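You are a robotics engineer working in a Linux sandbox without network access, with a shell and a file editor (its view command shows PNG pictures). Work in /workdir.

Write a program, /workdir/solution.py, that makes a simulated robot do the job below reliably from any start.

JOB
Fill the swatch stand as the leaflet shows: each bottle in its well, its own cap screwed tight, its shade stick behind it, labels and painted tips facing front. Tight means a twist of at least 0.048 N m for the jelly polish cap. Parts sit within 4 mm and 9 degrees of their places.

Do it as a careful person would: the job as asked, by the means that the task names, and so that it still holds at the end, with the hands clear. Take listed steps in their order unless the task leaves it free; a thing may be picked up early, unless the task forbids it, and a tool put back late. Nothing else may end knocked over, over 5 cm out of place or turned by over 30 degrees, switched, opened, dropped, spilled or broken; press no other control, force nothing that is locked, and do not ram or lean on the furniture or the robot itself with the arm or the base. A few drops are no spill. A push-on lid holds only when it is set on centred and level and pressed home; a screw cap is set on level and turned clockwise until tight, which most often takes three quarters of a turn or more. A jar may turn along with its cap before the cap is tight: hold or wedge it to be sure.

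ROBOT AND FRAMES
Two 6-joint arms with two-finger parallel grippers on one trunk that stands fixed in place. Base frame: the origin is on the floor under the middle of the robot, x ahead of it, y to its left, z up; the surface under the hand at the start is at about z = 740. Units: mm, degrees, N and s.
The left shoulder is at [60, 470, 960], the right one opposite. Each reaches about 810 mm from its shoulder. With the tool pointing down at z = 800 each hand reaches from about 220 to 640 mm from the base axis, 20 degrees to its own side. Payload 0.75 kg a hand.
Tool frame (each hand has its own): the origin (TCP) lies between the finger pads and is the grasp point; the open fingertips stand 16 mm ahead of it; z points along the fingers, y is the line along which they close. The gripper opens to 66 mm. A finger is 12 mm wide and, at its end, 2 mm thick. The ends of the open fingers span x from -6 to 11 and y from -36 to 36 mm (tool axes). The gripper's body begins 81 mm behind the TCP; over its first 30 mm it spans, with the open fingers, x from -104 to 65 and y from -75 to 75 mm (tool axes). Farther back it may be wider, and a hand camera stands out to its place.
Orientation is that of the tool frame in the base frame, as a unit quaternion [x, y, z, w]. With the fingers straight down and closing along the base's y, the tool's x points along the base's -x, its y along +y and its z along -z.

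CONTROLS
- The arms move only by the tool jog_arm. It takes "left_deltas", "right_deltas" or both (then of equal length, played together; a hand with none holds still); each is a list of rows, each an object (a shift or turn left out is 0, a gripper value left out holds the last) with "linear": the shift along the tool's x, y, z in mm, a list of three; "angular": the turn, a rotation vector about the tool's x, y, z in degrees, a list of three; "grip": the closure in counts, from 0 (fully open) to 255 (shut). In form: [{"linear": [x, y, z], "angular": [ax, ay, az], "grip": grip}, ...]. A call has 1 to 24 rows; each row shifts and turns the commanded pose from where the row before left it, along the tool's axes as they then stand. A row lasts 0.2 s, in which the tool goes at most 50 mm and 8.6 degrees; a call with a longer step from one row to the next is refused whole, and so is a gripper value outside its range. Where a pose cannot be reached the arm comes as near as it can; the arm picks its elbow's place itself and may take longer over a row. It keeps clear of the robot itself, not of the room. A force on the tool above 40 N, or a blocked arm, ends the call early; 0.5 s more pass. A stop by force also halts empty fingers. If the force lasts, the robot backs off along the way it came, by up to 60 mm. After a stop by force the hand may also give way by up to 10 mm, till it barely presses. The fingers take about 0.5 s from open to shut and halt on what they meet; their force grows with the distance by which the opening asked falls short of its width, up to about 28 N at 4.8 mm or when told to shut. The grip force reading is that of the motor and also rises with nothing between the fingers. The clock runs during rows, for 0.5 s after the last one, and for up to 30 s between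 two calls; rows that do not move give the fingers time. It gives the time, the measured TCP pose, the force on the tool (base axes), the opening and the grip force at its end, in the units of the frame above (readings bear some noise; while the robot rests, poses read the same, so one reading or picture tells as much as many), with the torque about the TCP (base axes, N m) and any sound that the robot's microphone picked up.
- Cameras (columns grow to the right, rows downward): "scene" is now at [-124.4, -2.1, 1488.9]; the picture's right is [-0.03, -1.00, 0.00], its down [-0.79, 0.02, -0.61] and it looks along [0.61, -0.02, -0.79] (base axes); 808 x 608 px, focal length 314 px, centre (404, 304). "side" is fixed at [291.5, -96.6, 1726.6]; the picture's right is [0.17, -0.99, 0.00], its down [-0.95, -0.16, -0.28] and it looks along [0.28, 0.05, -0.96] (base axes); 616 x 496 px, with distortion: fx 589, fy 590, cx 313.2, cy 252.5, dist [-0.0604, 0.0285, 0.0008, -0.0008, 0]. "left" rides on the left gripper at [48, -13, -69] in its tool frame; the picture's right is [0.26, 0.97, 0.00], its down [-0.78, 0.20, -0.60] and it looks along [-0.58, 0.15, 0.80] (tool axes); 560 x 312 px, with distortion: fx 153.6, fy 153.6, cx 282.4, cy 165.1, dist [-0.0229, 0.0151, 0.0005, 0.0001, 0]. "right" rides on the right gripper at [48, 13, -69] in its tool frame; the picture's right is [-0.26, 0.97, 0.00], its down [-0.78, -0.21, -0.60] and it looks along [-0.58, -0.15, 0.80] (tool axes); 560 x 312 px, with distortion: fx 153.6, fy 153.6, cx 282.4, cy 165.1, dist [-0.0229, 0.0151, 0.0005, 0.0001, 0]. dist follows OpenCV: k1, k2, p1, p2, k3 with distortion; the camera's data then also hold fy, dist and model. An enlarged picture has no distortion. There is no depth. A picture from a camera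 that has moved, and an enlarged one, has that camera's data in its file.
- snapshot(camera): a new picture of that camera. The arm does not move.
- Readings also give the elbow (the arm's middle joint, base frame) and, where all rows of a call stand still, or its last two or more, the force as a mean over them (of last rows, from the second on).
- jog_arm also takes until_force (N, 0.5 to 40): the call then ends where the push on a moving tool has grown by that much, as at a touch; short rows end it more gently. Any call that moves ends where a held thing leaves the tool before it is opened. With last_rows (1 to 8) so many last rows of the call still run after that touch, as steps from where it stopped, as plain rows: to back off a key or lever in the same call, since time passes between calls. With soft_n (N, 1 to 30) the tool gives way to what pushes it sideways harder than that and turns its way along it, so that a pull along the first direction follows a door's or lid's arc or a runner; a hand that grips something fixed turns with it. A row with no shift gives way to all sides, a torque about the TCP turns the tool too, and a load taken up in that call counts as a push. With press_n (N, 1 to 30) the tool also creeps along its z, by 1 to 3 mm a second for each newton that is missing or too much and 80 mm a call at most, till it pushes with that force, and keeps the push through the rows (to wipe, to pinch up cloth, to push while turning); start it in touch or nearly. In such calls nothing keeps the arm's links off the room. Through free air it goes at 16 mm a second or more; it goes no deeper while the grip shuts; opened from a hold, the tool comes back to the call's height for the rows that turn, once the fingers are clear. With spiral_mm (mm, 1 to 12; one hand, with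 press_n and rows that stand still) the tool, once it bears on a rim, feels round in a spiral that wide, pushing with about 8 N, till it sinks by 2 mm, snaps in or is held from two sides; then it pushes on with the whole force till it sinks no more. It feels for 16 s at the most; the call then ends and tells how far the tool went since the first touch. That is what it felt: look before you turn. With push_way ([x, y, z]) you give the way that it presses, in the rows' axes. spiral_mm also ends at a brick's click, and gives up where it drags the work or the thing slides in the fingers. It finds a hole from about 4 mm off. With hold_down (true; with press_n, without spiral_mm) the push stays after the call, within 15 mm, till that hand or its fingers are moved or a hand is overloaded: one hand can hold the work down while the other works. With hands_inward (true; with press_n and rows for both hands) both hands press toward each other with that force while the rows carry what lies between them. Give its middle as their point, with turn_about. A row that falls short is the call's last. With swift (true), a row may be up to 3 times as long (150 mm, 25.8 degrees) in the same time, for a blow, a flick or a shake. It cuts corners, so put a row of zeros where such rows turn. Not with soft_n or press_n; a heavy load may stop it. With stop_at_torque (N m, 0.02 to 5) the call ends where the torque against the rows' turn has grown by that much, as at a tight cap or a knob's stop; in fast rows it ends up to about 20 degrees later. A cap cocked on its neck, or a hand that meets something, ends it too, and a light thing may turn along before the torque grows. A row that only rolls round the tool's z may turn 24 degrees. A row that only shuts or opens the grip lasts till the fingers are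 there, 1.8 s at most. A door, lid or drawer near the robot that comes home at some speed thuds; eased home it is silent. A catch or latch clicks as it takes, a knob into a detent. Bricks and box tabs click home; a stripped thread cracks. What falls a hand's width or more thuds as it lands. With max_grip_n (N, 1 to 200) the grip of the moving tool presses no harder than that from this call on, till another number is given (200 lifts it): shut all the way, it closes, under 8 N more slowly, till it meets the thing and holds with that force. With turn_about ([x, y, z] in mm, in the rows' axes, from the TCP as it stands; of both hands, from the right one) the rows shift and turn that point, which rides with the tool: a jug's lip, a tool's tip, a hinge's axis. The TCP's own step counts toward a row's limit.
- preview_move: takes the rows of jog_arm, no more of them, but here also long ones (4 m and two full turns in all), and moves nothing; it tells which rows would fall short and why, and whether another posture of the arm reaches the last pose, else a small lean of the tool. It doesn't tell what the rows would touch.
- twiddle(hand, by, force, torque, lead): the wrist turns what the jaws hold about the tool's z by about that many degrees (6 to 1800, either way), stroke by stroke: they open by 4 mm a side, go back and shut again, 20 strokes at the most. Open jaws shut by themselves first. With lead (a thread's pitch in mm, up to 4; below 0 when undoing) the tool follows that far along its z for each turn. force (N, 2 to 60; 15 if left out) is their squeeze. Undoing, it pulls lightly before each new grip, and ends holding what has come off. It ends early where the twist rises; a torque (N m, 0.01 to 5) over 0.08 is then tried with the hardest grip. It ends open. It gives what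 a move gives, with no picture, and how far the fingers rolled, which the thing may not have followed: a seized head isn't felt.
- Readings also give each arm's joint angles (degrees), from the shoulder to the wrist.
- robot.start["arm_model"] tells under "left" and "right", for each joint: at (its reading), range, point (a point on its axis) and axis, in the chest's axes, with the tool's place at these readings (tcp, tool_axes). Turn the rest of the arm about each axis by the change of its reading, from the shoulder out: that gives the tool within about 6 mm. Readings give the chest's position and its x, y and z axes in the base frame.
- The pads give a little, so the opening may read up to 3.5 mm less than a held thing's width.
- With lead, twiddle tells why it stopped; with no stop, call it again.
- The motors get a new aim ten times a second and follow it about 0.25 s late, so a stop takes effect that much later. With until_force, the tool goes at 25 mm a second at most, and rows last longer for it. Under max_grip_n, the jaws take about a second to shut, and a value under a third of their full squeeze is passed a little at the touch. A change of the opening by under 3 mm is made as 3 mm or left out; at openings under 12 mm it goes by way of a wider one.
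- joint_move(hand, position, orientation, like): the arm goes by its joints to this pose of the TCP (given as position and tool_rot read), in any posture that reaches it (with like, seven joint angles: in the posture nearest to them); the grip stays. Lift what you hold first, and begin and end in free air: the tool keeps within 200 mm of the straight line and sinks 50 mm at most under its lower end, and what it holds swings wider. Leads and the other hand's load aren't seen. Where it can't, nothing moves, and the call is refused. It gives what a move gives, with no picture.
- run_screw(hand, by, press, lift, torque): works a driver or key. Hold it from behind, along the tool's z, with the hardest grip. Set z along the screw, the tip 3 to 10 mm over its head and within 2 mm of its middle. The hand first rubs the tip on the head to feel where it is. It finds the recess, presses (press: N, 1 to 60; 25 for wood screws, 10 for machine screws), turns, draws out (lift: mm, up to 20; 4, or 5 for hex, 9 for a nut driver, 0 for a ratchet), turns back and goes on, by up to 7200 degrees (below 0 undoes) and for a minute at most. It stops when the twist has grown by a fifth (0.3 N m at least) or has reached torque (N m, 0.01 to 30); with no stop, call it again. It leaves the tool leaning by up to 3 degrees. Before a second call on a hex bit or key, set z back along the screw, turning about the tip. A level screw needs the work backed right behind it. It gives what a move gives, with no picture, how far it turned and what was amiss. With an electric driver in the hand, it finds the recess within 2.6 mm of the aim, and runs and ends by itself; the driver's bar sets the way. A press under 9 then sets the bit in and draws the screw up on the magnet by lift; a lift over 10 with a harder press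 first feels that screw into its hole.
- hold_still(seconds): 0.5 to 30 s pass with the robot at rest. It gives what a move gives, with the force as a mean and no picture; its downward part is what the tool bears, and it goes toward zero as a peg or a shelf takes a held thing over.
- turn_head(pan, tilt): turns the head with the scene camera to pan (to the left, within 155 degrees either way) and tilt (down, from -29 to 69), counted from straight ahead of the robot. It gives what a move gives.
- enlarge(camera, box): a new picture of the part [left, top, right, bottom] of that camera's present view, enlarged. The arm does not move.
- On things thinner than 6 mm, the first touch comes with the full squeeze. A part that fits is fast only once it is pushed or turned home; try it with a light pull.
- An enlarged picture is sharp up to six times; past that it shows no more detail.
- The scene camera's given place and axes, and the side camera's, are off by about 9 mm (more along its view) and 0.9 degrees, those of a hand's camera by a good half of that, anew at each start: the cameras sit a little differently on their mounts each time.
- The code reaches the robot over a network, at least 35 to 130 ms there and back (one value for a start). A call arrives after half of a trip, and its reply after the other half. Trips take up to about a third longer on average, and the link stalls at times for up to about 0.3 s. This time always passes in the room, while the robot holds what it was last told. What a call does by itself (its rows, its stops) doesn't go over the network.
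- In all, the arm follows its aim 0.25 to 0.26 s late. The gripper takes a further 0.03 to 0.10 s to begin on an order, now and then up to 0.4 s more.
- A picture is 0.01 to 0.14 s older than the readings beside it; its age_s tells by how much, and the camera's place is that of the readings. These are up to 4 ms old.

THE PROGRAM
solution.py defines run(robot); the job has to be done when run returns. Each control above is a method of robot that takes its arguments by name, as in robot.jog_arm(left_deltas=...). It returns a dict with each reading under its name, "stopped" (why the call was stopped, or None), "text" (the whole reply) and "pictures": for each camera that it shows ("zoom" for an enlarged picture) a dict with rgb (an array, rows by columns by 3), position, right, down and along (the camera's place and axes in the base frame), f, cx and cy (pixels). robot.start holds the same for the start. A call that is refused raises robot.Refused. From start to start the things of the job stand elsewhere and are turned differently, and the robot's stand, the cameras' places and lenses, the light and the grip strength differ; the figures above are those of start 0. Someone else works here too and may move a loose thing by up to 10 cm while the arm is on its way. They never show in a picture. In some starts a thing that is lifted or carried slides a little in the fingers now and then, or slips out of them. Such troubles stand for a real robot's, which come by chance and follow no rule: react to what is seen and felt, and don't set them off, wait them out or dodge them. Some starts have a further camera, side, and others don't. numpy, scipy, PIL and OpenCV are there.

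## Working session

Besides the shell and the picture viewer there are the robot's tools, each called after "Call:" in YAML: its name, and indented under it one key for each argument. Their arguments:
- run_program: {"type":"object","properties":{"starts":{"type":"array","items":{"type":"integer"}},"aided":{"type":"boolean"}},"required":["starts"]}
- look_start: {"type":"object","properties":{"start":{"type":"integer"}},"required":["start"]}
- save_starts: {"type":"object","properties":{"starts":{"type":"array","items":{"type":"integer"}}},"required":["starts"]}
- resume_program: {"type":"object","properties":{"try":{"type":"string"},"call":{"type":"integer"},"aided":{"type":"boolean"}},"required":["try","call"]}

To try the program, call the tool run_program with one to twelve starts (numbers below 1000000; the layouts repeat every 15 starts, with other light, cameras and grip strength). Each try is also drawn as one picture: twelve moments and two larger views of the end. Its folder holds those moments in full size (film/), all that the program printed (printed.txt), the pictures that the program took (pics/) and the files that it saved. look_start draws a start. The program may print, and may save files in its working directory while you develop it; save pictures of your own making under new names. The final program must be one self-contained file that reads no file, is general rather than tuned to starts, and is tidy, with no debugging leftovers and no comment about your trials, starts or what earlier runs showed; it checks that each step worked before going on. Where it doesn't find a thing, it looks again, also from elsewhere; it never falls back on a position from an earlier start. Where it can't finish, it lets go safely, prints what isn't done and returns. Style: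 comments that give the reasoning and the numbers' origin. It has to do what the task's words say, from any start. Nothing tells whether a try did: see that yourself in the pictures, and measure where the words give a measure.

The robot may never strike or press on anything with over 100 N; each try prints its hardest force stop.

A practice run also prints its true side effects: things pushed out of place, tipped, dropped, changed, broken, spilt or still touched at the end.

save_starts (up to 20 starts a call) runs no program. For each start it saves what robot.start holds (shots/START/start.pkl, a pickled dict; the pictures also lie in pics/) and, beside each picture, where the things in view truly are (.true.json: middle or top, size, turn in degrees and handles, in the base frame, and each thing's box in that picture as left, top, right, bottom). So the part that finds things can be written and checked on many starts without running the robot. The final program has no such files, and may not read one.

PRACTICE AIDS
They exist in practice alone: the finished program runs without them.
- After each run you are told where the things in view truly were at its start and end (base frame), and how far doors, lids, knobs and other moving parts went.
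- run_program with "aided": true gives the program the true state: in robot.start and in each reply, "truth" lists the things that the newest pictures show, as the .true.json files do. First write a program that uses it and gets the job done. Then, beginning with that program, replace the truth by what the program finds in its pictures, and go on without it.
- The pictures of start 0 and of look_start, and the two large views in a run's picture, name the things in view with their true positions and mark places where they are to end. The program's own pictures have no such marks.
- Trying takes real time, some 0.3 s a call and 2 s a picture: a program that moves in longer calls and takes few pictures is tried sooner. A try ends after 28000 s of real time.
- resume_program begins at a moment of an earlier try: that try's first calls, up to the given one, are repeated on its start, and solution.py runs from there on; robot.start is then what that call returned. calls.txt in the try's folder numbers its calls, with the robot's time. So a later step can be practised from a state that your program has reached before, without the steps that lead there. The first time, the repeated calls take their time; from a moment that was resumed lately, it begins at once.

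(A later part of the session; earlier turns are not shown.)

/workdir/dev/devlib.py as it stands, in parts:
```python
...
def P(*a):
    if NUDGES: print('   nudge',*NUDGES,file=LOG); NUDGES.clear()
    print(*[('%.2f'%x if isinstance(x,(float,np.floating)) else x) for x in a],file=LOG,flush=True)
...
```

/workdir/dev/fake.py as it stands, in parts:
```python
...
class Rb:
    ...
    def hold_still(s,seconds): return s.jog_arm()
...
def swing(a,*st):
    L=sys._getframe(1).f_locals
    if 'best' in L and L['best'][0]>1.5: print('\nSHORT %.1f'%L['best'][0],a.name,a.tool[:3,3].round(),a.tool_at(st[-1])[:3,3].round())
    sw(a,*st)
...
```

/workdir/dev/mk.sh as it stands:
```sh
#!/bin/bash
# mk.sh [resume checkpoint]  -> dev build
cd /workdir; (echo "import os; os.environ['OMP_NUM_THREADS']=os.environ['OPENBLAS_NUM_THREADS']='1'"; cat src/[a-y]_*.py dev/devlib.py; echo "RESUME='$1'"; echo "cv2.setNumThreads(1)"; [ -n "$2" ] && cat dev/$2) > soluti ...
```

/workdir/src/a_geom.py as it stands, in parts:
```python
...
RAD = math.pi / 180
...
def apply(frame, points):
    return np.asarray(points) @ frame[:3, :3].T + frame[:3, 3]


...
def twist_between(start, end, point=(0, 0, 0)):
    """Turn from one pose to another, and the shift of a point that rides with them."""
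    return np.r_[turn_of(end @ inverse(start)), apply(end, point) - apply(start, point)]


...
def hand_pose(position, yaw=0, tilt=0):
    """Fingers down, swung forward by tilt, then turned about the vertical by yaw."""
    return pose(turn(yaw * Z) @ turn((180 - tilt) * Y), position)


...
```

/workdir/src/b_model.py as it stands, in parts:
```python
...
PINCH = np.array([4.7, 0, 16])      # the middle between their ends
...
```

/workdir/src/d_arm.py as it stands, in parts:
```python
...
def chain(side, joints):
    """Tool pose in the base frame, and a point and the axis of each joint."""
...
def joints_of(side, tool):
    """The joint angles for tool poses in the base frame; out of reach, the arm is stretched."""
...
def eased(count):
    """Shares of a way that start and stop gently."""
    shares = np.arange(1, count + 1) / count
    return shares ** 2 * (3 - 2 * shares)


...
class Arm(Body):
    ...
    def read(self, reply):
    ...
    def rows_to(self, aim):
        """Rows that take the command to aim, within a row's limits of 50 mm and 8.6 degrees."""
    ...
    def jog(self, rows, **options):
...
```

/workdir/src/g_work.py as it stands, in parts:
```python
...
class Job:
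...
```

```bash
cd /workdir/runs; ls 024_start146 024_start146/film | head -50; sed -n '/^TAKE cap 01/,/^PRINT/p' 024_start145/out.txt | cut -c1-420 | grep -v twist | head -90
```

```text
024_start146:
calls.txt
film
film.png
out.txt
pics
printed.txt
solution.py
v000.jpg
v000.pkl
v001.jpg
v001.pkl
v002.jpg
v002.pkl
v003.jpg
v003.pkl
v004.jpg
v004.pkl
v005.jpg
v005.pkl
v006.jpg
v006.pkl

024_start146/film:
00_0s.png
01_8s.png
02_8s.png
03_17s.png
04_24s.png
05_32s.png
06_32s.png
07_39s.png
08_44s.png
09_51s.png
10_51s.png
11_51s.png
TAKE cap 01 Snow  #373 clock 551 real 580 cpu 61 stand [2.  2.3 0.3]
 plan right tilt 52 res 21 elbow 131 [ -59. -281.    6.   -0.    0.   45.]  cpu 0.0
  see 113 #378 kit 98997 0.3 0.98 d [ 0.3  0.4  0.2  0.5 -0.  -0.1] at [ -58.2 -281.1    5.5    0.2   -0.3    0.3] TRUE-est [-2.3  1.1  0.2] y-90.0 t0
  see 114 #381 kit 979.7 0.4 0.88/0.90 d [ 0.  -0.1  0.1  0.1  0.   0. ] at [ -58.1 -281.     5.6    0.1   -0.3    0.3] TRUE-est [-2.4  1.1  0.1] y-90.0 t0
  see 115 #384 kit 979.6 0.6 0.88/0.92 d [-0.1 -0.1  0.   0.2 -0.   0. ] at [ -57.9 -281.1    5.6   -0.    -0.3    0.4] TRUE-est [-2.6  1.1  0.1] y-90.0 t0
  shut 15.10 22.30
  held 116 #387 kit 98986 0.3 0.70/0.75/0.83 d [ 1.  -2.4 -0.   1.6  0.2 -0.7] at [ -58.5 -280.6   39.7   -2.    -1.9   -0.3] TRUE-est [-1.9  0.8  1. ] y-90.0 t1
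PUT cap 01 Snow  #387 clock 578 real 602 cpu 64 stand [2.2 2.2 0.4]
 plan right tilt 50 res 12 elbow 50 [  2. 118.  20.   0.   0.  15.] final cpu 0.0
  held 117 #390 kit 98.6. 1.0 0.64/0.74/0.78 d [ 2.7  0.6 -0.   2.2  2.8 -0.5] at [  7.  117.2  59.5   1.1  -1.7  15.1] TRUE-est [-1.6 -1.1  0.2] y-75.0 t3
   nudge (-3.8 -0.2 3) (-3.5 -0.1 4) (-0.7 0.5 6) (-0.1 -0.5 6)
  held 118 #395 kit 98.6. 1.0 0.74/0.82/0.72 d [ 0.1  0.2  0.1  0.4 -0.3  0.6] at [  3.3 116.7  57.2   2.   -0.8  15.5] TRUE-est [-1.  -1.7 -0.5] y-75.0 t4
   nudge (-1.4 0.8 7) (-1.3 0.8 7) (-0.2 0.8 7) (-1.7 -0.5 6) (-1.6 -0.7 6) (-1.3 1.3 8) (-2.9 -0.3 6) (-1.2 -2.1 6) (-1.8 0.9 7) (-0.4 1.2 8) v(-1.6 1.7 1) v(-1.0 1.8 1)
  held 119 #408 kit 98.6. 1.3 0.73/0.75/0.80 d [ 0.1  0.  -0.1  0.6  0.7 -1.1] at [  2.5 119.3  50.9   2.2  -1.   15.2] TRUE-est [-1.2 -2.2  1.8] y-75.0 t4
   nudge ^(0.3 3.0 0) ^(0.0 2.7 1) ^(-0.0 2.6 7) (-2.7 -0.1 4) (-2.9 0.3 5) (-0.2 -0.4 6)
  held 120 #415 kit 98.7. 0.2 0.77/0.74/0.86 d [ 0.2  0.1 -0.1  0.2  0.2 -0.1] at [  3.5 117.2  57.3   2.1  -0.8  15.4] TRUE-est [-1.2 -2.2  1.4] y-74.0 t4
   nudge v(1.0 0.9 0) v(1.4 0.5 0)
  held 121 #418 kit 98.7. 0.1 0.75/0.76/0.77 d [ 0.   0.1 -0.1  0.1  0.  -0.1] at [  4.3 116.9  51.    2.3  -0.7  15.1] TRUE-est [-2.  -1.9  1.7] y-75.0 t4
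   nudge ^(1.2 0.8 -0) ^(0.6 0.4 1) ^(1.1 -0.6 8) (-3.9 1.0 7) (-3.8 1.2 8) (-1.8 -0.5 10)
  held 122 #425 kit 98.6. 0.2 0.69/0.71/0.69 d [ 0.1  0.  -0.2  0.1  0.2 -0. ] at [  2.8 117.5  61.2   2.4  -0.7  15.5] TRUE-est [-1.4 -2.5  1.5] y-74.0 t4
   nudge v(-1.0 -0.9 -5)
  held 123 #427 kit 98.7. 0.4 0.79/0.77/0.73 d [-0.   0.1 -0.1 -0.1  0.  -0.4] at [  1.4 115.   45.7   3.3   0.2  15.3] TRUE-est [-2.2 -2.   1. ] y-74.0 t5
  ENTERED 37
  lower [-0.1  0.6 -0.2 -0.3  0.   0.2] at [  1.7 116.5  41.2]
  held 124 #429 kit 98.7. 0.4 0.83 d [-0.1 -0.  -0.1  0.2  0.   0.4] at [  2.  116.5  41.6   0.6   0.2  15.3] TRUE-est [-1.5 -2.6  2.1] y-74.0 t3
  lower [ 0.7 -0.9  0.3  2.1  3.9  8.1] at [  4.  120.5  42.1]
  held 125 #431 kit 98.7. 0.3 0.68/0.91 d [-6.5  3.8 -0.3 -2.5 -4.   1. ] at [  1.5 116.4  43.1   2.9   5.8  15.4] TRUE-est [-1.3 -0.9  0.6] y-74.0 t6
   nudge (-0.9 -0.7 17) (-0.4 -0.4 18)
  held 126 #434 kit 98.7. 0.4 0.87 d [-0.1  0.1 -0.2 -0.  -0.3 -0.2] at [  3.9 118.2  44.5   1.8   5.7  14.6] TRUE-est [-0.5 -0.6  0.2] y-74.0 t6
   nudge (-0.2 -0.5 18) v(1.7 -0.2 16) v(1.7 1.8 -3)
  held 127 #438 kit 98.7. 1.4 0.51/0.65/0.45 d [-3.8 -0.7  0.5 -1.  -4.2  1.3] at [  2.2 113.8  25.5   1.7   9.8  14.4] TRUE-est [-2.8 -3.5  5.3] y-77.0 t31
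   nudge ^(0.1 -2.9 -1)
  lower [-0.9  0.8 -0.3 -1.9  1.6 -4.8] at [  0.  118.   36.2]
  held 128 #441 kit 98.7. 1.0 0.71/0.62/0.81 d [ 0.7  0.3  0.3  0.4  0.3 -0.8] at [  0.4 118.4  35.4   1.    0.1  15.5] TRUE-est [-4.  -5.4  5.3] y-78.0 t22
   nudge (-1.3 1.5 10) (-1.8 1.5 10) (0.2 -0.0 11)
  held 129 #445 kit 98.7. 0.4 0.59/0.72/0.72 d [-11.6   8.2   0.8  -2.7  -4.5   3.8] at [  0.8 113.5  41.6   8.8  11.4  14.2] TRUE-est [-1.  -2.3  1.2] y-79.0 t22
   nudge (-2.6 0.7 18) (-1.1 0.8 19) (-3.5 1.8 19) (-2.8 0.5 18) (-2.8 0.9 19) (-3.2 1.6 19) (-3.3 1.8 20) (-4.4 1.5 18) (-5.1 1.8 18) (-5.4 2.1 18) v(-5.4 1.8 3) v(-5.2 1.9 3) v(-4.6 3.0 3) v(-4.2 2.8 3) v(-4.2 3.2 3) v(-4.2 3.3 3)
  held 130 #462 kit 97.8. 0.6 0.63/0.69/0.55 d [ 0.2  0.3  0.1 -0.1  0.1 -0.4] at [ -2.1 120.4  29.7  11.6  10.9   9. ] TRUE-est [-1.2 -2.2  1.2] y-84.0 t23
   nudge ^(-6.2 1.9 3)
  lower [-0.6  0.6 -0.3 -1.2  1.6 -0.7] at [ -1.  118.4  40.3]
  held 131 #465 kit 97.8. 1.8 0.75/0.75/0.70 d [ 0.1  0.2 -0.1 -0.3  0.1 -1.8] at [ -1.3 118.5  38.4   0.8   0.5  15. ] TRUE-est [-1.3 -2.5  0.3] y-81.0 t8
   nudge (-1.3 -3.9 44) (-1.7 -0.5 26)
  held 132 #468 kit 95.8. 0.4 0.75/0.74/0.77 d [ 0.1 -0.3 -0.8  0.3 -0.1 -0.3] at [  3.6 119.4  52.6  -1.3  -3.1  15.8] TRUE-est [-1.  -3.2  0.1] y-80.0 t5
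   nudge (-2.5 -0.6 16) (-2.6 0.2 18) (-0.9 -1.1 22) (-0.9 -0.2 27) v(-1.9 -0.7 13) v(-1.2 -0.9 0) v(-1.2 -1.2 -4)
  held 133 #476 kit 97.8. 1.1 0.97 d [ 0.3  0.3  0.2 -0.1  0.3 -1. ] at [ -0.5 115.5  21.8   1.1   0.9  14.6] TRUE-est [-0.1 -0.6  0.9] y-86.0 t1
  ENTERED 49
   !! 477 jog_arm None ["right hand out of reach, approached as far as the arm can: row 1 (row 1: the arm can't take that pose from this posture; short by 0.0 mm and 3.0 degrees)"]
  see 134 #479 kit 97.8. 0.6 0.89/0.89 d [ 0.1 -0.1  0.   0.   0.9  1.2] at [  0.4 117.5  21.2  -0.1  -0.1   0.5] TRUE-est [ 0.1 -1.5  0.5] y-87.0 t0
TIGHTEN cap 01 Snow  #480 clock 681 real 786 cpu 72 stand [1.  1.5 0.5]
 strokes left tilt 36 20 -100
  see 135 #485 kit 88.6. 4.6 0.92 d [-0.  -0.1  0.1 -0.6 -0.6  0. ] at [ -0.2 116.9  21.3  -0.2  -0.1   0.6] TRUE-est [ 0.7 -0.9  0.4] y-87.0 t0
  see 136 #487 kit 98.6. 0.7 0.92 d [ 0.  -0.2  0.1 -0.  -0.1  0. ] at [  0.  117.   21.3  -0.5  -0.3   0.7] TRUE-est [ 0.5 -1.   0.4] y-87.0 t0
  see 137 #497 kit 97.6. 0.3 0.95 d [-0.  -0.1  0.   1.1 -0.   1. ] at [  0.9 116.4  21.   -0.1   0.    0.7] TRUE-est [-0.4 -0.5 -0.3] y155.0 t0
  see 138 #507 kit 97.6. 0.3 0.97 d [-0.1 -0.   0.1  0.6 -0.1  0.3] at [  0.8 116.4  20.3  -0.    0.1   0.7] TRUE-est [-0.3 -0.4 -0.6] y35.0 t0
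  see 139 #518 kit 98.6. 0.4 0.94 d [-0.  -0.2  0.   0.6 -0.1 -0.5] at [  0.8 116.5  19.5  -0.2   0.    0.8] TRUE-est [-0.3 -0.5 -0.8] y-84.0 t0
  see 140 #528 kit 98.6. 0.3 0.91 d [ 0.1 -0.1 -0.  -0.1 -0.4 -1.1] at [  0.1 116.1  18.9  -0.1  -0.1   0.7] TRUE-est [ 0.4 -0.1 -1.2] y157.0 t0
  see 141 #539 kit 98.6. 2.0 0.95 d [-0.  -0.3  0.2 -0.9 -0.8 -1.5] at [ -0.7 115.7  18.5  -0.3   0.    0.9] TRUE-est [ 0.2  1.3 -0.8] y88.0 t0
  see 142 #548 kit 779.7 2.0 0.93 d [-0.3 -0.3  0.2 -1.1  1.6 -2.2] at [ -1.4 117.8  17.8  -0.3   0.3   1.1] TRUE-est [ 1.  -0.8 -0.1] y95.0 t0
TAKE cap 02 Coral  #549 clock 810 real 985 cpu 77 stand [0.5 2.2 1.1]
 plan right tilt 36 res 44 elbow 88 [  -8. -236.    6.    0.   -0.   90.]  cpu 0.2
  see 143 #553 kit 86988 2.0 1.00 d [-0.2 -0.1 -0.   0.3 -0.1 -0.1] at [  -7.8 -236.     5.9   -0.1    0.1    0.3] TRUE-est [-2.7  1.  -0.2] y-90.0 t0
  see 144 #558 kit 97988 0.2 1.00 d [ 0.   0.1 -0.  -0.1  0.   0.1] at [  -7.9 -235.9    6.    -0.     0.1    0.3] TRUE-est [-2.6  0.9 -0.3] y-90.0 t0
  see 145 #561 kit 97888 0.4 0.24/1.00 d [ 0.5 -0.1 -0.   1.6  0.1  0.2] at [  -6.3 -235.8    6.1   -0.1   -0.4    0.3] TRUE-est [-2.2  0.8 -0.4] y-91.0 t0
  shut 15.50 23.40
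  held 146 #567 kit 97998 1.4 0.61/0.79/0.72 d [-8.7  4.4  1.1 -0.8 -4.8  1.2] at [  -5.1 -233.1   41.1    1.6    5.7    2.8] TRUE-est [-0.5  1.6 -0.4] y-94.0 t8
PUT cap 02 Coral  #567 clock 840 real 1014 cpu 79 stand [1.1 3.8 1. ]
 plan right tilt 48 res 18 elbow 56 [  0.  73.  20.   0.   0. -14.] final cpu 0.0
  held 147 #570 kit 98.5. 1.8 0.73/0.57/0.58 d [ 0.   0.2 -0.9 -0.2  1.8 -0.8] at [-10.1  80.6  60.1  -1.8  -1.3 -14. ] TRUE-est [ 0.7 -1.5 -0.4] y-110.0 t1
   nudge (-1.4 0.8 -2) ^(-4.0 3.0 7) (3.9 4.2 9) (3.9 3.7 11) (-1.3 5.9 16) (0.1 4.6 26) (5.1 3.1 36) (2.8 2.2 51) (5.5 1.9 63) (5.4 0.7 79)
  held 148 #581 kit ..... 0.0 0.73/0.72/0.74 d [-0.1  0.  -0.1  0.1  0.   0. ] at [  7.4  63.6 125.  -23.3 -55.2  80.1  21.8] TRUE-est [ 1.1 -0.3 -1.4] y-95.0 t35
   nudge (4.9 0.7 93) (4.4 0.2 108) (2.0 1.7 118) (2.7 -0.1 131) (0.5 0.7 141) (-0.0 -0.3 148) v(-13.7 -0.4 8) v(-14.3 -0.9 12) v(-14.2 -1.3 15) v(-14.7 -0.8 19) v(-14.7 -0.0 22)
   !! 594 jog_arm None ['right hand out of reach, approached as far as the arm can: row 3 (row 3: joint 2 at its end (1 is at the shoulder); short by 5.0 mm and 0.0 degrees)']
   nudge v(-16.0 0.7 25)
  held 149 #595 kit ..... 0.0 0.62/0.66/0.67 d [-0.   0.  -0.3  0.2 -0.   0. ] at [-18.4  55.3  63.8 -28.6 -81.4  50.6  37.8] TRUE-est [ 1.1  0.2 -0. ] y-75.0 t58
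   nudge v(-16.8 0.9 27)
  lower [ 3.1 -3.3 -0.2 -0.9  1.9 20.6] at [-0.9 73.7 85.6]
  held 150 #598 kit 98.6. 1.0 0.75/0.70/0.72 d [ 0.8 -0.  -0.3 -0.8  0.2  0.5] at [ -1.7  73.9  86.   -3.3  -3.9 -14.5] TRUE-est [ 1.4  0.4 -1.3] y-110.0 t3
  lower [ 1.9 -2.3  0.3 -0.5  1.3  9.8] at [-0.5 72.1 67.8]
  held 151 #600 kit 98.5. 1.8 0.70/0.74/0.76 d [-0.1 -0.2  0.1  0.1  1.2 -1.3] at [ -0.3  73.3  66.5  -2.5  -1.8 -13.6] TRUE-est [ 1.  -1.1  0.2] y-109.0 t2
   nudge (3.3 1.2 12) (3.7 1.3 6) (-1.2 1.4 -1) ^(-4.5 4.8 31) (-0.5 4.4 31) (0.9 2.4 35) (1.7 1.5 40) (3.5 -0.0 48) (4.7 -1.0 59) (4.1 0.0 71)
  held 152 #611 kit ...7. 1.6 0.65/0.63/0.66 d [ 0.3  0.1  0.2 -1.1  1.2  0.9] at [  3.   65.  118.3 -30.  -49.   81.9  23.9] TRUE-est [ 1.8 -1.9 -2.9] y-99.0 t33
   nudge (4.3 -1.6 87) (2.6 -1.1 96) (2.2 -2.1 102) (0.7 0.1 109) (0.2 0.8 118) (0.0 0.8 128)
   !! 618 jog_arm None ['right hand out of reach, approached as far as the arm can: row 1 (row 1: joint 6 at its end (1 is at the shoulder); short by 4.0 mm and 2.0 degrees)']
   nudge (-0.0 0.2 131) v(-9.4 -5.6 17) v(-11.0 -3.3 -3)
  held 153 #622 kit 99... 1.9 0.63/0.66/0.67 d [ 0.2  0.2  0.2 -1.4 -0.6 -1.1] at [-21.5  51.3  39.6 -35.2 -63.2  69.1  29.9] TRUE-est [ 1.5 -0.6 -0.6] y-93.0 t45
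  ENTERED 52
  lower [ 1.9 -1.3 -0.8 -0.2  2.7 17. ] at [-1.  73.9 58. ]
  held 154 #624 kit 97.7. 1.1 0.68/0.71/0.60 d [ 0.4 -0.2 -0.  -0.3  1.3 -0.5] at [ -1.3  75.1  57.6  -1.5  -2.4 -14.6] TRUE-est [ 0.9 -0.9  0.1] y-110.0 t1
  lower [ 1.9 -1.8  0.3  0.6  6.2 19.3] at [ 0.5 76.8 53.3]
  held 155 #626 kit 98.7. 0.3 0.70/0.70/0.72 d [ 0.1 -0.1  0.1 -0.1  0.1 -0.3] at [  0.4  76.9  53.   -1.9  -2.  -13.4] TRUE-est [ 1.2 -0.7 -0.3] y-109.0 t1
```

View /workdir/runs/024_start146/film.png

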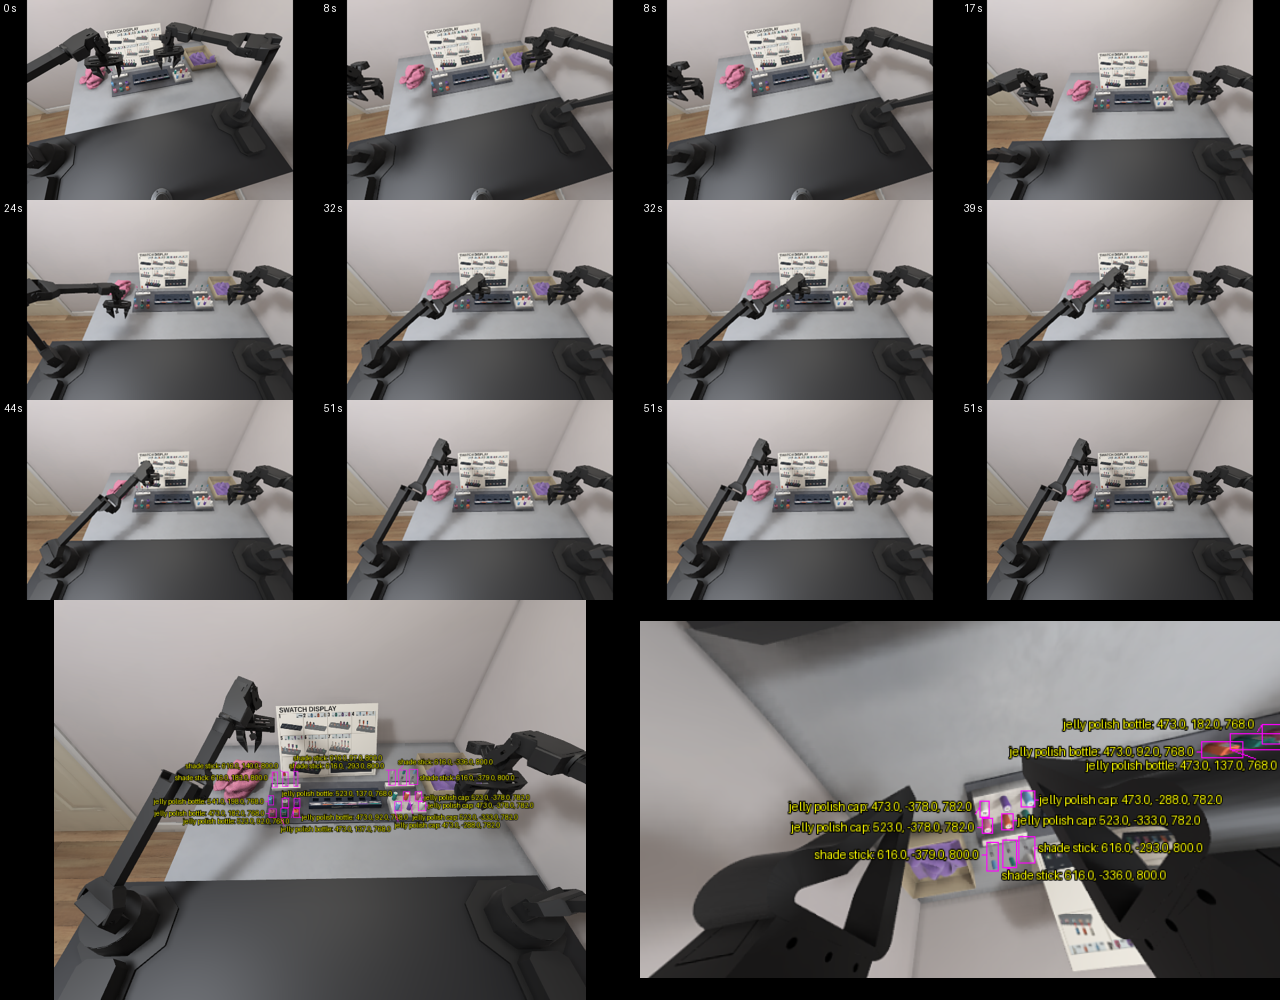

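```bash
cd /workdir/runs; sed -n '/^PUT cap 01/,/^PRINT/p' 024_start147/out.txt | cut -c1-300 | head -60; echo; sed -n '/^TAKE cap 04/,/^PRINT/p' 024_start143/out.txt | cut -c1-250 | head -12
```

```text
PUT cap 01 Snow  #468 clock 684 real 717 cpu 74 stand [1.3 2.2 0.5]
 plan right tilt 66 res 6 elbow 47 [  0. 118.  20.   0.   0.   0.] final cpu 0.0
  held 130 #471 kit 98.7. 0.5 0.80 d [ 0.5  0.4 -0.  -0.2  1.1 -0.3] at [  3.  111.7  56.9   0.1   1.5   0.6] TRUE-est [ 1.5  0.2 -1.2] y-89.0 t0
   nudge (0.6 -0.6 10) (-1.3 0.9 10) (-0.4 1.6 12) (0.3 1.0 13) (-0.4 -1.3 11) (-2.0 1.2 12) (-0.9 0.8 12) (-0.6 0.9 13) (-0.0 0.7 14) (0.5 0.2 14)
  held 131 #482 kit 99.7. 0.2 0.84 d [ 0.2  0.3  0.1 -0.2  0.3 -0. ] at [  2.4 120.8  64.9  -1.2   1.3  -0.6] TRUE-est [ 1.2  0.1 -1.2] y-91.0 t2
   nudge (0.2 -0.7 13) (-2.5 2.0 13) (-1.6 1.7 14) (-0.0 -0.2 13) v(-0.1 0.1 -4)
  held 132 #488 kit 98.7. 1.1 0.73/0.80/0.83 d [ 0.4  0.2 -0.2  1.   0.8 -0.5] at [  1.  119.   46.5   0.    1.8  -0.2] TRUE-est [ 0.5 -0.2 -0.8] y-90.0 t1
  ENTERED 17
  lower [-0.3 -0.1 -0.1 -1.4 -0.4  0.2] at [ -0.5 117.5  41.2]
  held 133 #490 kit 97.8. 0.3 0.82 d [ 0.2  0.1 -0.1  0.2  0.1 -0.2] at [ -0.3 117.6  41.    0.1   0.1   0.1] TRUE-est [ 0.8 -0.6 -0.3] y-90.0 t1
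  lower [-0.2  0.5  0.2 -0.7 -1.2 -1.9] at [  0.3 117.   32.1]
  held 134 #492 kit 96.9. 0.1 0.94 d [ 0.2  0.1  0.   0.1  0.2 -0.2] at [  0.3 117.2  31.9   0.5  -0.1   0.5] TRUE-est [ 0.2 -0.2 -0.2] y-89.0 t1
   nudge (-1.5 1.4 5) (-0.9 1.1 4) (0.4 -0.1 4)
  held 135 #496 kit 97.9. 0.5 0.93 d [ 0.2  0.1  0.  -0.2  0.2 -0.5] at [  1.7 118.8  30.2  -0.3   0.2  -0.8] TRUE-est [-0.2 -0.8 -0.5] y-91.0 t1
   nudge v(0.7 0.3 -1) v(0.6 0.2 -2)
  held 136 #499 kit 97.9. 0.5 0.92 d [ 0.2 -0.   0.   0.2  0.5 -0.3] at [  1.5 118.7  25.   -0.2   0.4  -0.7] TRUE-est [-0.  -1.7 -0.3] y-91.0 t1
  ENTERED 11
  press [ 0.3 -0.1 -0.2  0.3  0.7  2.3] at [  1.3 118.   21.3]
  see 137 #503 kit 97.8. 0.4 0.81/0.77 d [ 0.   0.1 -0.1 -0.   0.6  1.3] at [  0.4 117.3  21.3   0.1  -0.    0. ] TRUE-est [ 1.1 -0.3  0.4] y-90.0 t0
TIGHTEN cap 01 Snow  #504 clock 726 real 771 cpu 77 stand [0.4 1.9 0. ]
 strokes left tilt 36 0 -70
  see 138 #510 kit 98.7. 1.0 0.82/0.82 d [ 2.2  0.7  0.2 -0.4 -1.5 -0.5] at [ -0.  115.8  20.9   0.8  -2.2   0.2] TRUE-est [ 2.5 -0.6  0.8] y-90.0 t3
  see 139 #513 kit 98.7. 1.5 0.73/0.74 d [-0.7  0.2  0.   0.3 -0.3 -0.3] at [  0.3 115.5  20.5   1.   -1.5   0.2] TRUE-est [1.1 1.6 1.2] y-91.0 t0
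  see 140 #521 kit 98.9. 0.8 0.70/0.70 d [-0.5  0.3 -0.1 -0.1  0.5 -0.7] at [  0.3 117.4  19.3   0.3   0.5   0.1] TRUE-est [2.2 0.5 1.4] y-158.0 t1
  see 141 #529 kit 98.8. 0.9 0.77/0.78 d [ 0.2  0.3  0.  -0.5 -0.4 -1.4] at [  0.3 116.2  18.6   0.3  -0.2   0.1] TRUE-est [ 1.2 -0.2  2.1] y136.0 t0
  twist -0.014 #537 15.60 14.20 [  4.  114.5  41.1]
  see 142 #540 kit 98.8. 0.8 0.81/0.81 d [-0.2  0.4 -0.  -0.4  0.3 -0.9] at [  0.5 116.7  19.1   0.4   0.2   0.1] TRUE-est [2.  0.3 0.6] y70.0 t0
  twist -0.032 #548 15.60 15.40 [  3.4 117.1  36.8]
  see 143 #551 kit 98.9. 0.8 0.83/0.82 d [ 0.1  0.4  0.   0.1 -0.3 -1.8] at [  0.9 116.2  18.2   0.4  -0.1   0.1] TRUE-est [ 0.5 -0.2  1.5] y2.0 t0
  twist -0.042 #559 15.60 15.60 [  3.  117.5  32.5]
  see 144 #562 kit 98.8. 0.7 0.88/0.90 d [-0.1 -0.1  0.   0.4 -0.1 -0.3] at [  1.4 116.2  19.7  -0.1   0.1   0.1] TRUE-est [ 0.1  0.7 -1. ] y-68.0 t0
  twist 0.010 #570 15.60 14.90 [  3.  117.4  36.4]
  see 145 #573 kit 99.9. 0.6 0.57/0.54 d [ 0.  0.  0. -0. -0.  0.] at [  0.9 116.2  20.    0.    0.    0.1] TRUE-est [ 29.6   0.8 -16.3] y-91.0 t89
PRINT Trying again, since cap 01 Snow is not where it was thought to be.

TAKE cap 04 Blush  #797 clock 1225 real 1433 cpu 102 stand [ 1.  -1.1  0.2]
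 plan right tilt 25 res 1 elbow 113 [  14. -339.  -24. -100.   -2.   -0. -100.]  cpu 0.1
  see 188 #801 kit 7.9.7 2.2 0.84 d [-0.  -0.3  0.5 -0.1  0.2  0.1] at [  13.7 -339.1  -23.6 -100.    -3.    -0.7 -100. ] TRUE-est [-0.9  0.2  0.7] y90.0 t91
  see 189 #804 kit 7.9.9 1.2 0.80 d [-0.   0.   0.1  0.7 -0.4 -0.6] at [  14.5 -339.5  -24.2  -99.9   -3.1   -0.7 -100. ] TRUE-est [-1.7  0.6  1.2] y90.0 t91
  see 190 #807 kit ..8.. 0.4 0.73/0.69 d [ 0.  -0.1  0.1  0.2 -0.1 -0.2] at [  14.6 -339.6  -24.3  -99.9   -3.3   -0.8 -100. ] TRUE-est [-1.8  0.7  1.4] y90.0 t91
  shut 15.30 21.80
  held 191 #810 kit 7.9.8 0.6 0.68/0.71/0.72 d [-0.2  0.2 -0.3 -0.5  1.4 -1. ] at [  15.3 -332.8    8.6  -99.9   -3.8   -0.7 -100. ] TRUE-est [-1.5  1.   2.4] y91.0 t91
PUT cap 04 Blush  #810 clock 1250 real 1452 cpu 104 stand [ 0.7 -1.4  0.1]
 plan right tilt 65 res 17 elbow 95 [  2. -24.  20.   0.   0.  60.] final cpu 0.1
  held 192 #813 kit 98... 2.1 0.70/0.73/0.71 d [-0.2  0.5  0.1 -1.1  0.6 -1.8] at [ -3.7 -23.2  55.4   0.7   2.   61.1] TRUE-est [-0.9  0.   0.3] y27.0 t4
   !! 814 jog_arm None ['right hand out of reach, approached as far as the arm can: row 8 (row 8: joint 6 at its end (1 is at the shoulder); short by 11.0 mm and 1.0 degrees)']
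   nudge (-341.2 -97.7 -9)
```

```bash
cd /workdir; ls src_old016; grep -n "def " src_old016/g_work.py | head -40; sed -n '/def insert/,/def put/p' src_old016/g_work.py | head -120
```

```text
a_geom.py
b_model.py
c_vision.py
d_arm.py
e_world.py
f_plan.py
g_work.py
16:    def __init__(self, robot):
21:    def room(self, arm, tool, *without):
28:    def travel(self, arm, end):
30:        def raised(joints, height):
37:        def shortfall(stops):
56:    def park(self, *arms):
62:    def look_round(self):
66:    def begin(self):
84:    def take(self, part):
89:        def approach(height):
111:    def attach(self, part, arm):
115:    def release(self, arm):
120:    def hover(self, arm, frame, point, tolerance=0.6):
130:    def press(self, arm, frame):
134:    def insert(self, arm, target):
154:    def put(self, part, regrip):
184:    def stroke(self, arm, frame, grasp, angle, free=False):
191:    def plan_strokes(self, cap):
208:    def twist(self, arm):
217:    def tighten(self, cap):
224:        def centre(turned=0):
227:        def grip(turned, force):
268:    def done(self, part):
271:    def recover(self):
283:    def finish(self, part):
303:    def work(self):
314:def run(robot):
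    def insert(self, arm, target):
        """Lead the load into its goal, mouth by mouth, and press it down."""
        part = arm.load
        for point, mouth in part.entries:
            flush = above(target, mouth - apply(target, point)[2])
            for x, y in SEEKING:
                self.hover(arm, shift((x, y, 3.5)) @ flush, point)
                self.press(arm, shift((x, y, -6)) @ flush)
                self.world.watch_load(arm)
                if apply(part.pose, point)[2] < mouth - 2.5:
                    break
                arm.line(above(arm.tool, 7), 3, free=False)
            else:
                raise Trouble(f'{part.name} does not go in')
        for depth in (3, 6):
            self.press(arm, above(target, -depth))
            if part.pose[2, 3] < target[2, 3] + 3:
                return
        raise Trouble(f'{part.name} does not go all the way down')

    def put(self, part, regrip):
```

```bash
cd /workdir; cat dev/x6.py; cat > dev/x7.py <<'E'
def work(j):
    rng=np.random.default_rng(1); out=[]
    for arm in j.arms: arm.swing(arm.parked)
    arm=j.arms[1]
    def send(path):
        rows=[]
        for q in path: rows+=arm.rows_to(chain(arm.side,q)[0])
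        arm.jog(rows+[{}])
    for name,tool in (('far',hand_pose((533,25,900),10,45)),('near',hand_pose((578,-160,900),0,36))):
        q=joints_of(arm.side,tool); arm.swing(q); T,pts,ax=chain(arm.side,q)
        J=np.cross(ax,apply(T,PINCH+50*Z)-pts).T*RAD
        P(name,q,'J',J.ravel())
        for D,n in (((.8,-3.5,-2.2,1.5,1.5,1),4),((.8,-3.5,-2.2,1.5,1.5,1),8),((1.5,-5,-3.5,3,3,2),4),((1.5,-5,-3.5,3,3,2),8),((.8,-3.5,2.2,1.5,-1.5,1),5)):
            D=np.array(D); E=[]; C=[]
            for k in range(9):
                g=q+rng.uniform(-1,1,6)*(.1,.1,.1,.2,.2,.2)
                c0=joints_of(arm.side,arm.aim)
                send([c0+s*(g+D-c0) for s in eased(3)]+[g+D]+[g+D*(1-s) for s in eased(n)])
                E.append(arm.joints-g)
                if k>6:
                    a=arm.joints; arm.read(j.robot.hold_still(seconds=3)); C.append(arm.joints-a)
            E=np.array(E[1:]); np.set_printoptions(precision=2)
            P(D,n,'mean',E.mean(0),'std',E.std(0),'mm',(E@J.T).std(0),'creep',np.mean(C,0),np.mean(C,0)@J.T)
Job.work=work
E
dev/mk.sh "" x7.py
```

```text
def run(robot):
    R[0]=Proxy(robot); rb=R[0]; np.set_printoptions(precision=2); B=Belief()
    arms=[Arm(rb,B,'left'),Arm(rb,B,'right')]
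    for a in arms: a.swing(a.parked)
    for a,T in ((arms[0],hand_pose((620,21,935),0,60)),):
        T=T@shift(-PINCH); a.swing(a.joints_for(above(T,30))); a.line(T)
        q0=a.joints; p0=a.reading[:3,3]
        def rec(t): P(t,'%.1f'%rb.clock,((a.joints-q0)*100).round().astype(int),(a.reading[:3,3]-p0).round(1))
        for k in range(3): a.read(rb.hold_still(seconds=2)); rec('hold')
        for k in range(5): a.jog([{}]); rec('zero')
        for k in range(2): a.jog([{}]*10); rec('zero10')
        for s in [.05]*10+[-.05]*14:
            c=joints_of(a.side,a.aim); c[0]+=s; a.jog(a.rows_to(chain(a.side,c)[0])+[{}]); rec(s)
        for k in range(3): a.read(rb.hold_still(seconds=2)); rec('hold')
        for k in range(3): a.jog([{}]); rec('zero')
        P(rb.last['text'])
```

Call:
run_program:
  starts: [145,146]
  aided: true

```text
start 145: the program ran to its end; ended at 333 s after 115 calls; force stops 0; side effects: none; picture: runs/025_start145/film.png
truly, at the start (base frame, mm): jelly polish bottle middle [523.0, 187.0, 768.0], turned -90.0 degrees; shade stick middle [616.0, -243.0, 800.0], turned -90.0 degrees; jelly polish bottle middle [486.0, 139.0, 768.0], turned -152.0 degrees; shade stick middle [616.0, 190.0, 800.0], turned -90.0 degrees; jelly polish bottle middle [523.0, 232.0, 768.0], turned -90.0 degrees; shade stick middle [616.0, -329.0, 800.0], turned -90.0 degrees; jelly polish bottle middle [473.0, 232.0, 768.0], turned -90.0 degrees; shade stick middle [616.0, 233.0, 800.0], turned -90.0 degrees; jelly polish bottle middle [528.0, 132.0, 768.0], turned 104.0 degrees; shade stick middle [616.0, 147.0, 800.0], turned -90.0 degrees; jelly polish bottle middle [473.0, 187.0, 768.0], turned -90.0 degrees; shade stick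 middle [616.0, -286.0, 800.0], turned -90.0 degrees; jelly polish cap middle [473.0, -328.0, 782.0], turned -90.0 degrees; jelly polish cap middle [523.0, -283.0, 782.0], turned -90.0 degrees; jelly polish cap middle [473.0, -238.0, 782.0], turned -90.0 degrees; jelly polish cap middle [523.0, -328.0, 782.0], turned -90.0 degrees
truly, at the end (base frame, mm): jelly polish bottle middle [523.0, 187.0, 768.0], turned -90.0 degrees; shade stick middle [616.0, -243.0, 800.0], turned -90.0 degrees; jelly polish bottle middle [486.0, 139.0, 768.0], turned -152.0 degrees; shade stick middle [616.0, 190.0, 800.0], turned -90.0 degrees; jelly polish bottle middle [523.0, 232.0, 768.0], turned -90.0 degrees; shade stick middle [616.0, -329.0, 800.0], turned -90.0 degrees; jelly polish bottle middle [473.0, 232.0, 768.0], turned -90.0 degrees; shade stick middle [616.0, 233.0, 800.0], turned -90.0 degrees; jelly polish bottle middle [528.0, 132.0, 768.0], turned 104.0 degrees; shade stick middle [616.0, 147.0, 800.0], turned -90.0 degrees; jelly polish bottle middle [473.0, 187.0, 768.0], turned -90.0 degrees; shade stick middle [616.0, -286.0, 800.0], turned -90.0 degrees; jelly polish cap middle [473.0, -328.0, 782.0], turned -90.0 degrees; jelly polish cap middle [523.0, -283.0, 782.0], turned -90.0 degrees; jelly polish cap middle [473.0, -238.0, 782.0], turned -90.0 degrees; jelly polish cap middle [523.0, -328.0, 782.0], turned -90.0 degrees
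Not done: bottle 01 Snow, bottle 02 Coral, bottle 03 Ice, bottle 04 Blush, bottle 05 Dusk, bottle 06 Reef, cap 01 Snow, cap 02 Coral, cap 03 Ice, cap 04 Blush, cap 05 Dusk, cap 06 Reef, stick 01 Snow, stick 02 Coral, stick 03 Ice, stick 04 Blush, stick 05 Dusk, stick 06 Reef

start 146: the program ran to its end; ended at 338 s after 115 calls; force stops 0; side effects: none; picture: runs/025_start146/film.png
truly, at the start (base frame, mm): jelly polish bottle middle [523.0, 137.0, 768.0], turned -90.0 degrees; shade stick middle [616.0, -293.0, 800.0], turned -90.0 degrees; jelly polish bottle middle [473.0, 92.0, 768.0], turned -90.0 degrees; shade stick middle [616.0, 140.0, 800.0], turned -90.0 degrees; jelly polish bottle middle [541.0, 198.0, 768.0], turned 12.0 degrees; shade stick middle [616.0, -379.0, 800.0], turned -90.0 degrees; jelly polish bottle middle [473.0, 182.0, 768.0], turned -90.0 degrees; shade stick middle [616.0, 183.0, 800.0], turned -90.0 degrees; jelly polish bottle middle [523.0, 92.0, 768.0], turned -90.0 degrees; shade stick middle [616.0, 97.0, 800.0], turned -90.0 degrees; jelly polish bottle middle [473.0, 137.0, 768.0], turned -90.0 degrees; shade stick middle [616.0, -336.0, 800.0], turned -90.0 degrees; jelly polish cap middle [473.0, -378.0, 782.0], turned -90.0 degrees; jelly polish cap middle [523.0, -333.0, 782.0], turned -90.0 degrees; jelly polish cap middle [473.0, -288.0, 782.0], turned -90.0 degrees; jelly polish cap middle [523.0, -378.0, 782.0], turned -90.0 degrees
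truly, at the end (base frame, mm): jelly polish bottle middle [523.0, 137.0, 768.0], turned -90.0 degrees; shade stick middle [616.0, -293.0, 800.0], turned -90.0 degrees; jelly polish bottle middle [473.0, 92.0, 768.0], turned -90.0 degrees; shade stick middle [616.0, 140.0, 800.0], turned -90.0 degrees; jelly polish bottle middle [541.0, 198.0, 768.0], turned 12.0 degrees; shade stick middle [616.0, -379.0, 800.0], turned -90.0 degrees; jelly polish bottle middle [473.0, 182.0, 768.0], turned -90.0 degrees; shade stick middle [616.0, 183.0, 800.0], turned -90.0 degrees; jelly polish bottle middle [523.0, 92.0, 768.0], turned -90.0 degrees; shade stick middle [616.0, 97.0, 800.0], turned -90.0 degrees; jelly polish bottle middle [473.0, 137.0, 768.0], turned -90.0 degrees; shade stick middle [616.0, -336.0, 800.0], turned -90.0 degrees; jelly polish cap middle [473.0, -378.0, 782.0], turned -90.0 degrees; jelly polish cap middle [523.0, -333.0, 782.0], turned -90.0 degrees; jelly polish cap middle [473.0, -288.0, 782.0], turned -90.0 degrees; jelly polish cap middle [523.0, -378.0, 782.0], turned -90.0 degrees
Not done: bottle 01 Snow, bottle 02 Coral, bottle 03 Ice, bottle 04 Blush, bottle 05 Dusk, bottle 06 Reef, cap 01 Snow, cap 02 Coral, cap 03 Ice, cap 04 Blush, cap 05 Dusk, cap 06 Reef, stick 01 Snow, stick 02 Coral, stick 03 Ice, stick 04 Blush, stick 05 Dusk, stick 06 Reef
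```

```bash
cd /workdir/runs; cat 025_start14*/out.txt | grep -v PRINT | cut -c1-260
```

```text
far [ 54.6  54.9  43.2 -38.3  53.3  60.2] J [ -8.8  -1.1  -2.4  -2.6  -0.9  -0.    9.   -1.6  -3.3   1.5  -4.3   0.1   0.  -12.4  -7.5  -2.2  -1.6   0. ]
[ 0.8 -3.5 -2.2  1.5  1.5  1. ] 4 mean [ 0.17 -0.12 -1.07  0.66  0.76 -0.3 ] std [0.11 0.37 0.82 0.32 0.36 0.43] mm [1.17 1.01 0.87] creep [-0.01  0.08  0.16 -0.04 -0.03  0.  ] [-0.24 -0.67 -2.04]
[ 0.8 -3.5 -2.2  1.5  1.5  1. ] 8 mean [ 0.15 -0.27 -0.54  0.65  0.5  -0.26] std [0.06 0.19 0.4  0.18 0.2  0.23] mm [0.75 0.49 1.6 ] creep [-0.03  0.06  0.07  0.02  0.01  0.  ] [-0.02 -0.56 -1.23]
[ 1.5 -5.  -3.5  3.   3.   2. ] 4 mean [ 0.16 -0.52 -0.4   0.54  0.53 -0.13] std [0.07 0.34 0.55 0.2  0.25 0.32] mm [0.49 1.01 1.02] creep [-0.03  0.07  0.09 -0.01 -0.04  0.  ] [ 0.03 -0.51 -1.42]
[ 1.5 -5.  -3.5  3.   3.   2. ] 8 mean [ 0.13 -0.06 -1.19  0.81  0.99 -0.62] std [0.07 0.36 0.68 0.21 0.38 0.25] mm [0.57 0.88 1.67] creep [-0.03  0.12  0.   -0.05 -0.06  0.  ] [ 0.33 -0.32 -1.27]
[ 0.8 -3.5  2.2  1.5 -1.5  1. ] 5 mean [ 0.08 -0.05 -0.77  0.84  0.68 -0.82] std [0.05 0.26 0.49 0.13 0.27 0.28] mm [0.58 0.59 0.48] creep [-0.03  0.06 -0.14 -0.    0.03  0.  ] [0.5  0.01 0.29]
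near [ 37.74  36.18  74.33 -31.16  44.04  55.54] J [ -5.41  -1.6   -4.46  -2.18  -2.15  -0.     9.65  -1.24  -3.45   1.88  -3.83   0.08   0.   -10.94  -7.01  -1.53  -1.51  -0.  ]
[ 0.8 -3.5 -2.2  1.5  1.5  1. ] 4 mean [ 0.03 -0.41 -0.97  1.07  0.9  -0.84] std [0.1  0.2  0.32 0.21 0.25 0.16] mm [0.52 0.84 1.03] creep [-0.03  0.1   0.04 -0.02 -0.04  0.  ] [-0.05 -0.49 -1.3 ]
[ 0.8 -3.5 -2.2  1.5  1.5  1. ] 8 mean [ 0.04 -0.5  -0.8   1.04  0.67 -0.85] std [0.09 0.13 0.22 0.18 0.14 0.26] mm [0.68 0.76 1.14] creep [-0.    0.06  0.12  0.    0.02  0.  ] [-0.67 -0.59 -1.53]
[ 1.5 -5.  -3.5  3.   3.   2. ] 4 mean [ 0.08 -0.61 -0.66  1.08  0.58 -0.78] std [0.08 0.23 0.32 0.15 0.23 0.21] mm [1.01 0.63 0.92] creep [-0.02  0.11  0.11 -0.01 -0.08 -0.05] [-0.35 -0.44 -1.82]
[ 1.5 -5.  -3.5  3.   3.   2. ] 8 mean [ 0.11 -0.6  -0.6   0.84  0.64 -0.63] std [0.09 0.17 0.37 0.2  0.29 0.17] mm [0.64 0.79 0.5 ] creep [-0.02  0.07  0.14 -0.05 -0.09  0.  ] [-0.31 -0.54 -1.55]
[ 0.8 -3.5  2.2  1.5 -1.5  1. ] 5 mean [ 0.05 -0.62  0.18  1.04  0.14 -0.86] std [0.06 0.1  0.18 0.15 0.16 0.19] mm [0.43 0.47 0.58] creep [-0.05  0.07 -0.16 -0.    0.05  0.  ] [ 0.79 -0.23  0.28]
END #115 clock 334 real 199 cpu 2 pics 0
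far [ 54.6  54.9  43.2 -38.3  53.3  60.2] J [ -8.8  -1.1  -2.4  -2.6  -0.9  -0.    9.   -1.6  -3.3   1.5  -4.3   0.1   0.  -12.4  -7.5  -2.2  -1.6   0. ]
[ 0.8 -3.5 -2.2  1.5  1.5  1. ] 4 mean [ 0.18 -0.33 -0.64  0.22  0.6  -0.13] std [0.04 0.2  0.37 0.12 0.17 0.21] mm [0.53 0.61 1.42] creep [-0.02  0.11  0.13 -0.09 -0.08  0.  ] [ 0.1 -0.6 -2. ]
[ 0.8 -3.5 -2.2  1.5  1.5  1. ] 8 mean [ 0.23 -0.33 -0.61  0.11  0.6  -0.02] std [0.05 0.13 0.26 0.16 0.2  0.12] mm [0.18 0.33 1.11] creep [-0.04  0.08  0.12 -0.01 -0.02  0.  ] [ 0.06 -0.82 -1.79]
[ 1.5 -5.  -3.5  3.   3.   2. ] 4 mean [ 0.22 -0.44 -0.39  0.12  0.61 -0.07] std [0.07 0.19 0.28 0.18 0.18 0.14] mm [0.35 0.34 1.15] creep [-0.05  0.11  0.08 -0.01 -0.08  0.  ] [ 0.22 -0.56 -1.82]
[ 1.5 -5.  -3.5  3.   3.   2. ] 8 mean [ 0.2  -0.21 -0.93  0.16  0.85 -0.26] std [0.05 0.12 0.15 0.21 0.1  0.1 ] mm [0.4  0.3  0.68] creep [-0.06  0.09  0.11 -0.04 -0.04  0.  ] [ 0.28 -0.93 -1.77]
[ 0.8 -3.5  2.2  1.5 -1.5  1. ] 5 mean [ 0.13 -0.17 -0.38  0.41  0.63 -0.65] std [0.05 0.15 0.29 0.16 0.23 0.19] mm [0.27 0.47 0.79] creep [-0.06  0.06 -0.09  0.01 -0.02  0.  ] [ 0.67 -0.25 -0.08]
near [ 37.74  36.18  74.33 -31.16  44.04  55.54] J [ -5.41  -1.6   -4.46  -2.18  -2.15  -0.     9.65  -1.24  -3.45   1.88  -3.83   0.08   0.   -10.94  -7.01  -1.53  -1.51  -0.  ]
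[ 0.8 -3.5 -2.2  1.5  1.5  1. ] 4 mean [ 0.17 -0.52 -0.97  0.5   1.08 -0.44] std [0.02 0.1  0.18 0.18 0.18 0.16] mm [0.39 0.29 0.27] creep [-0.04  0.09  0.15 -0.01 -0.06  0.  ] [-0.42 -0.78 -1.88]
[ 0.8 -3.5 -2.2  1.5  1.5  1. ] 8 mean [ 0.16 -0.57 -0.75  0.5   0.78 -0.44] std [0.04 0.1  0.12 0.15 0.09 0.18] mm [0.44 0.39 0.92] creep [-0.03  0.07  0.14 -0.05 -0.09  0.  ] [-0.26 -0.65 -1.55]
[ 1.5 -5.  -3.5  3.   3.   2. ] 4 mean [ 0.12 -0.75 -0.59  0.54  0.59 -0.52] std [0.05 0.09 0.12 0.08 0.16 0.16] mm [0.4 0.5 0.4] creep [-0.04  0.06  0.19  0.01 -0.06  0.  ] [-0.64 -0.83 -1.89]
[ 1.5 -5.  -3.5  3.   3.   2. ] 8 mean [ 0.13 -0.68 -0.64  0.42  0.72 -0.54] std [0.04 0.1  0.12 0.13 0.13 0.19] mm [0.16 0.36 0.8 ] creep [-0.04  0.07  0.12  0.01 -0.04  0.  ] [-0.36 -0.77 -1.63]
[ 0.8 -3.5  2.2  1.5 -1.5  1. ] 5 mean [ 0.06 -0.88  0.56  0.56  0.1  -0.62] std [0.06 0.05 0.09 0.14 0.13 0.19] mm [0.45 0.36 0.47] creep [-0.03  0.11 -0.15 -0.05 -0.    0.  ] [ 0.75 -0.02 -0.12]
END #115 clock 338 real 199 cpu 2 pics 0
```

```bash
cd /workdir; cat > dev/x7.py <<'E'
def work(j):
    rng=np.random.default_rng(1); out=[]
    for arm in j.arms: arm.swing(arm.parked)
    arm=j.arms[1]; np.set_printoptions(precision=2)
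    def send(path,hold=1):
        rows=[]
        for q in path: rows+=arm.rows_to(chain(arm.side,q)[0])
        arm.jog(rows+[{}]*hold)
    for name,tool in (('far',hand_pose((533,25,900),10,45)),):
        q=joints_of(arm.side,tool); arm.swing(q)
        D=np.array((.8,-3.5,-2.2,1.5,1.5,1)); n=6
        for k in range(24):
            g=q; c0=joints_of(arm.side,arm.aim)
            send([c0+s*(g+D-c0) for s in eased(3)]+[g+D]+[g+D*(1-s) for s in eased(n)],1 if k<12 else 5)
            P(k,arm.joints-g,twist_between(arm.aim,arm.reading),R[0].last['right_joint angles'][2])
        P(R[0].last['text'])
Job.work=work
E
dev/mk.sh "" x7.py
```

```text
(no output)
```

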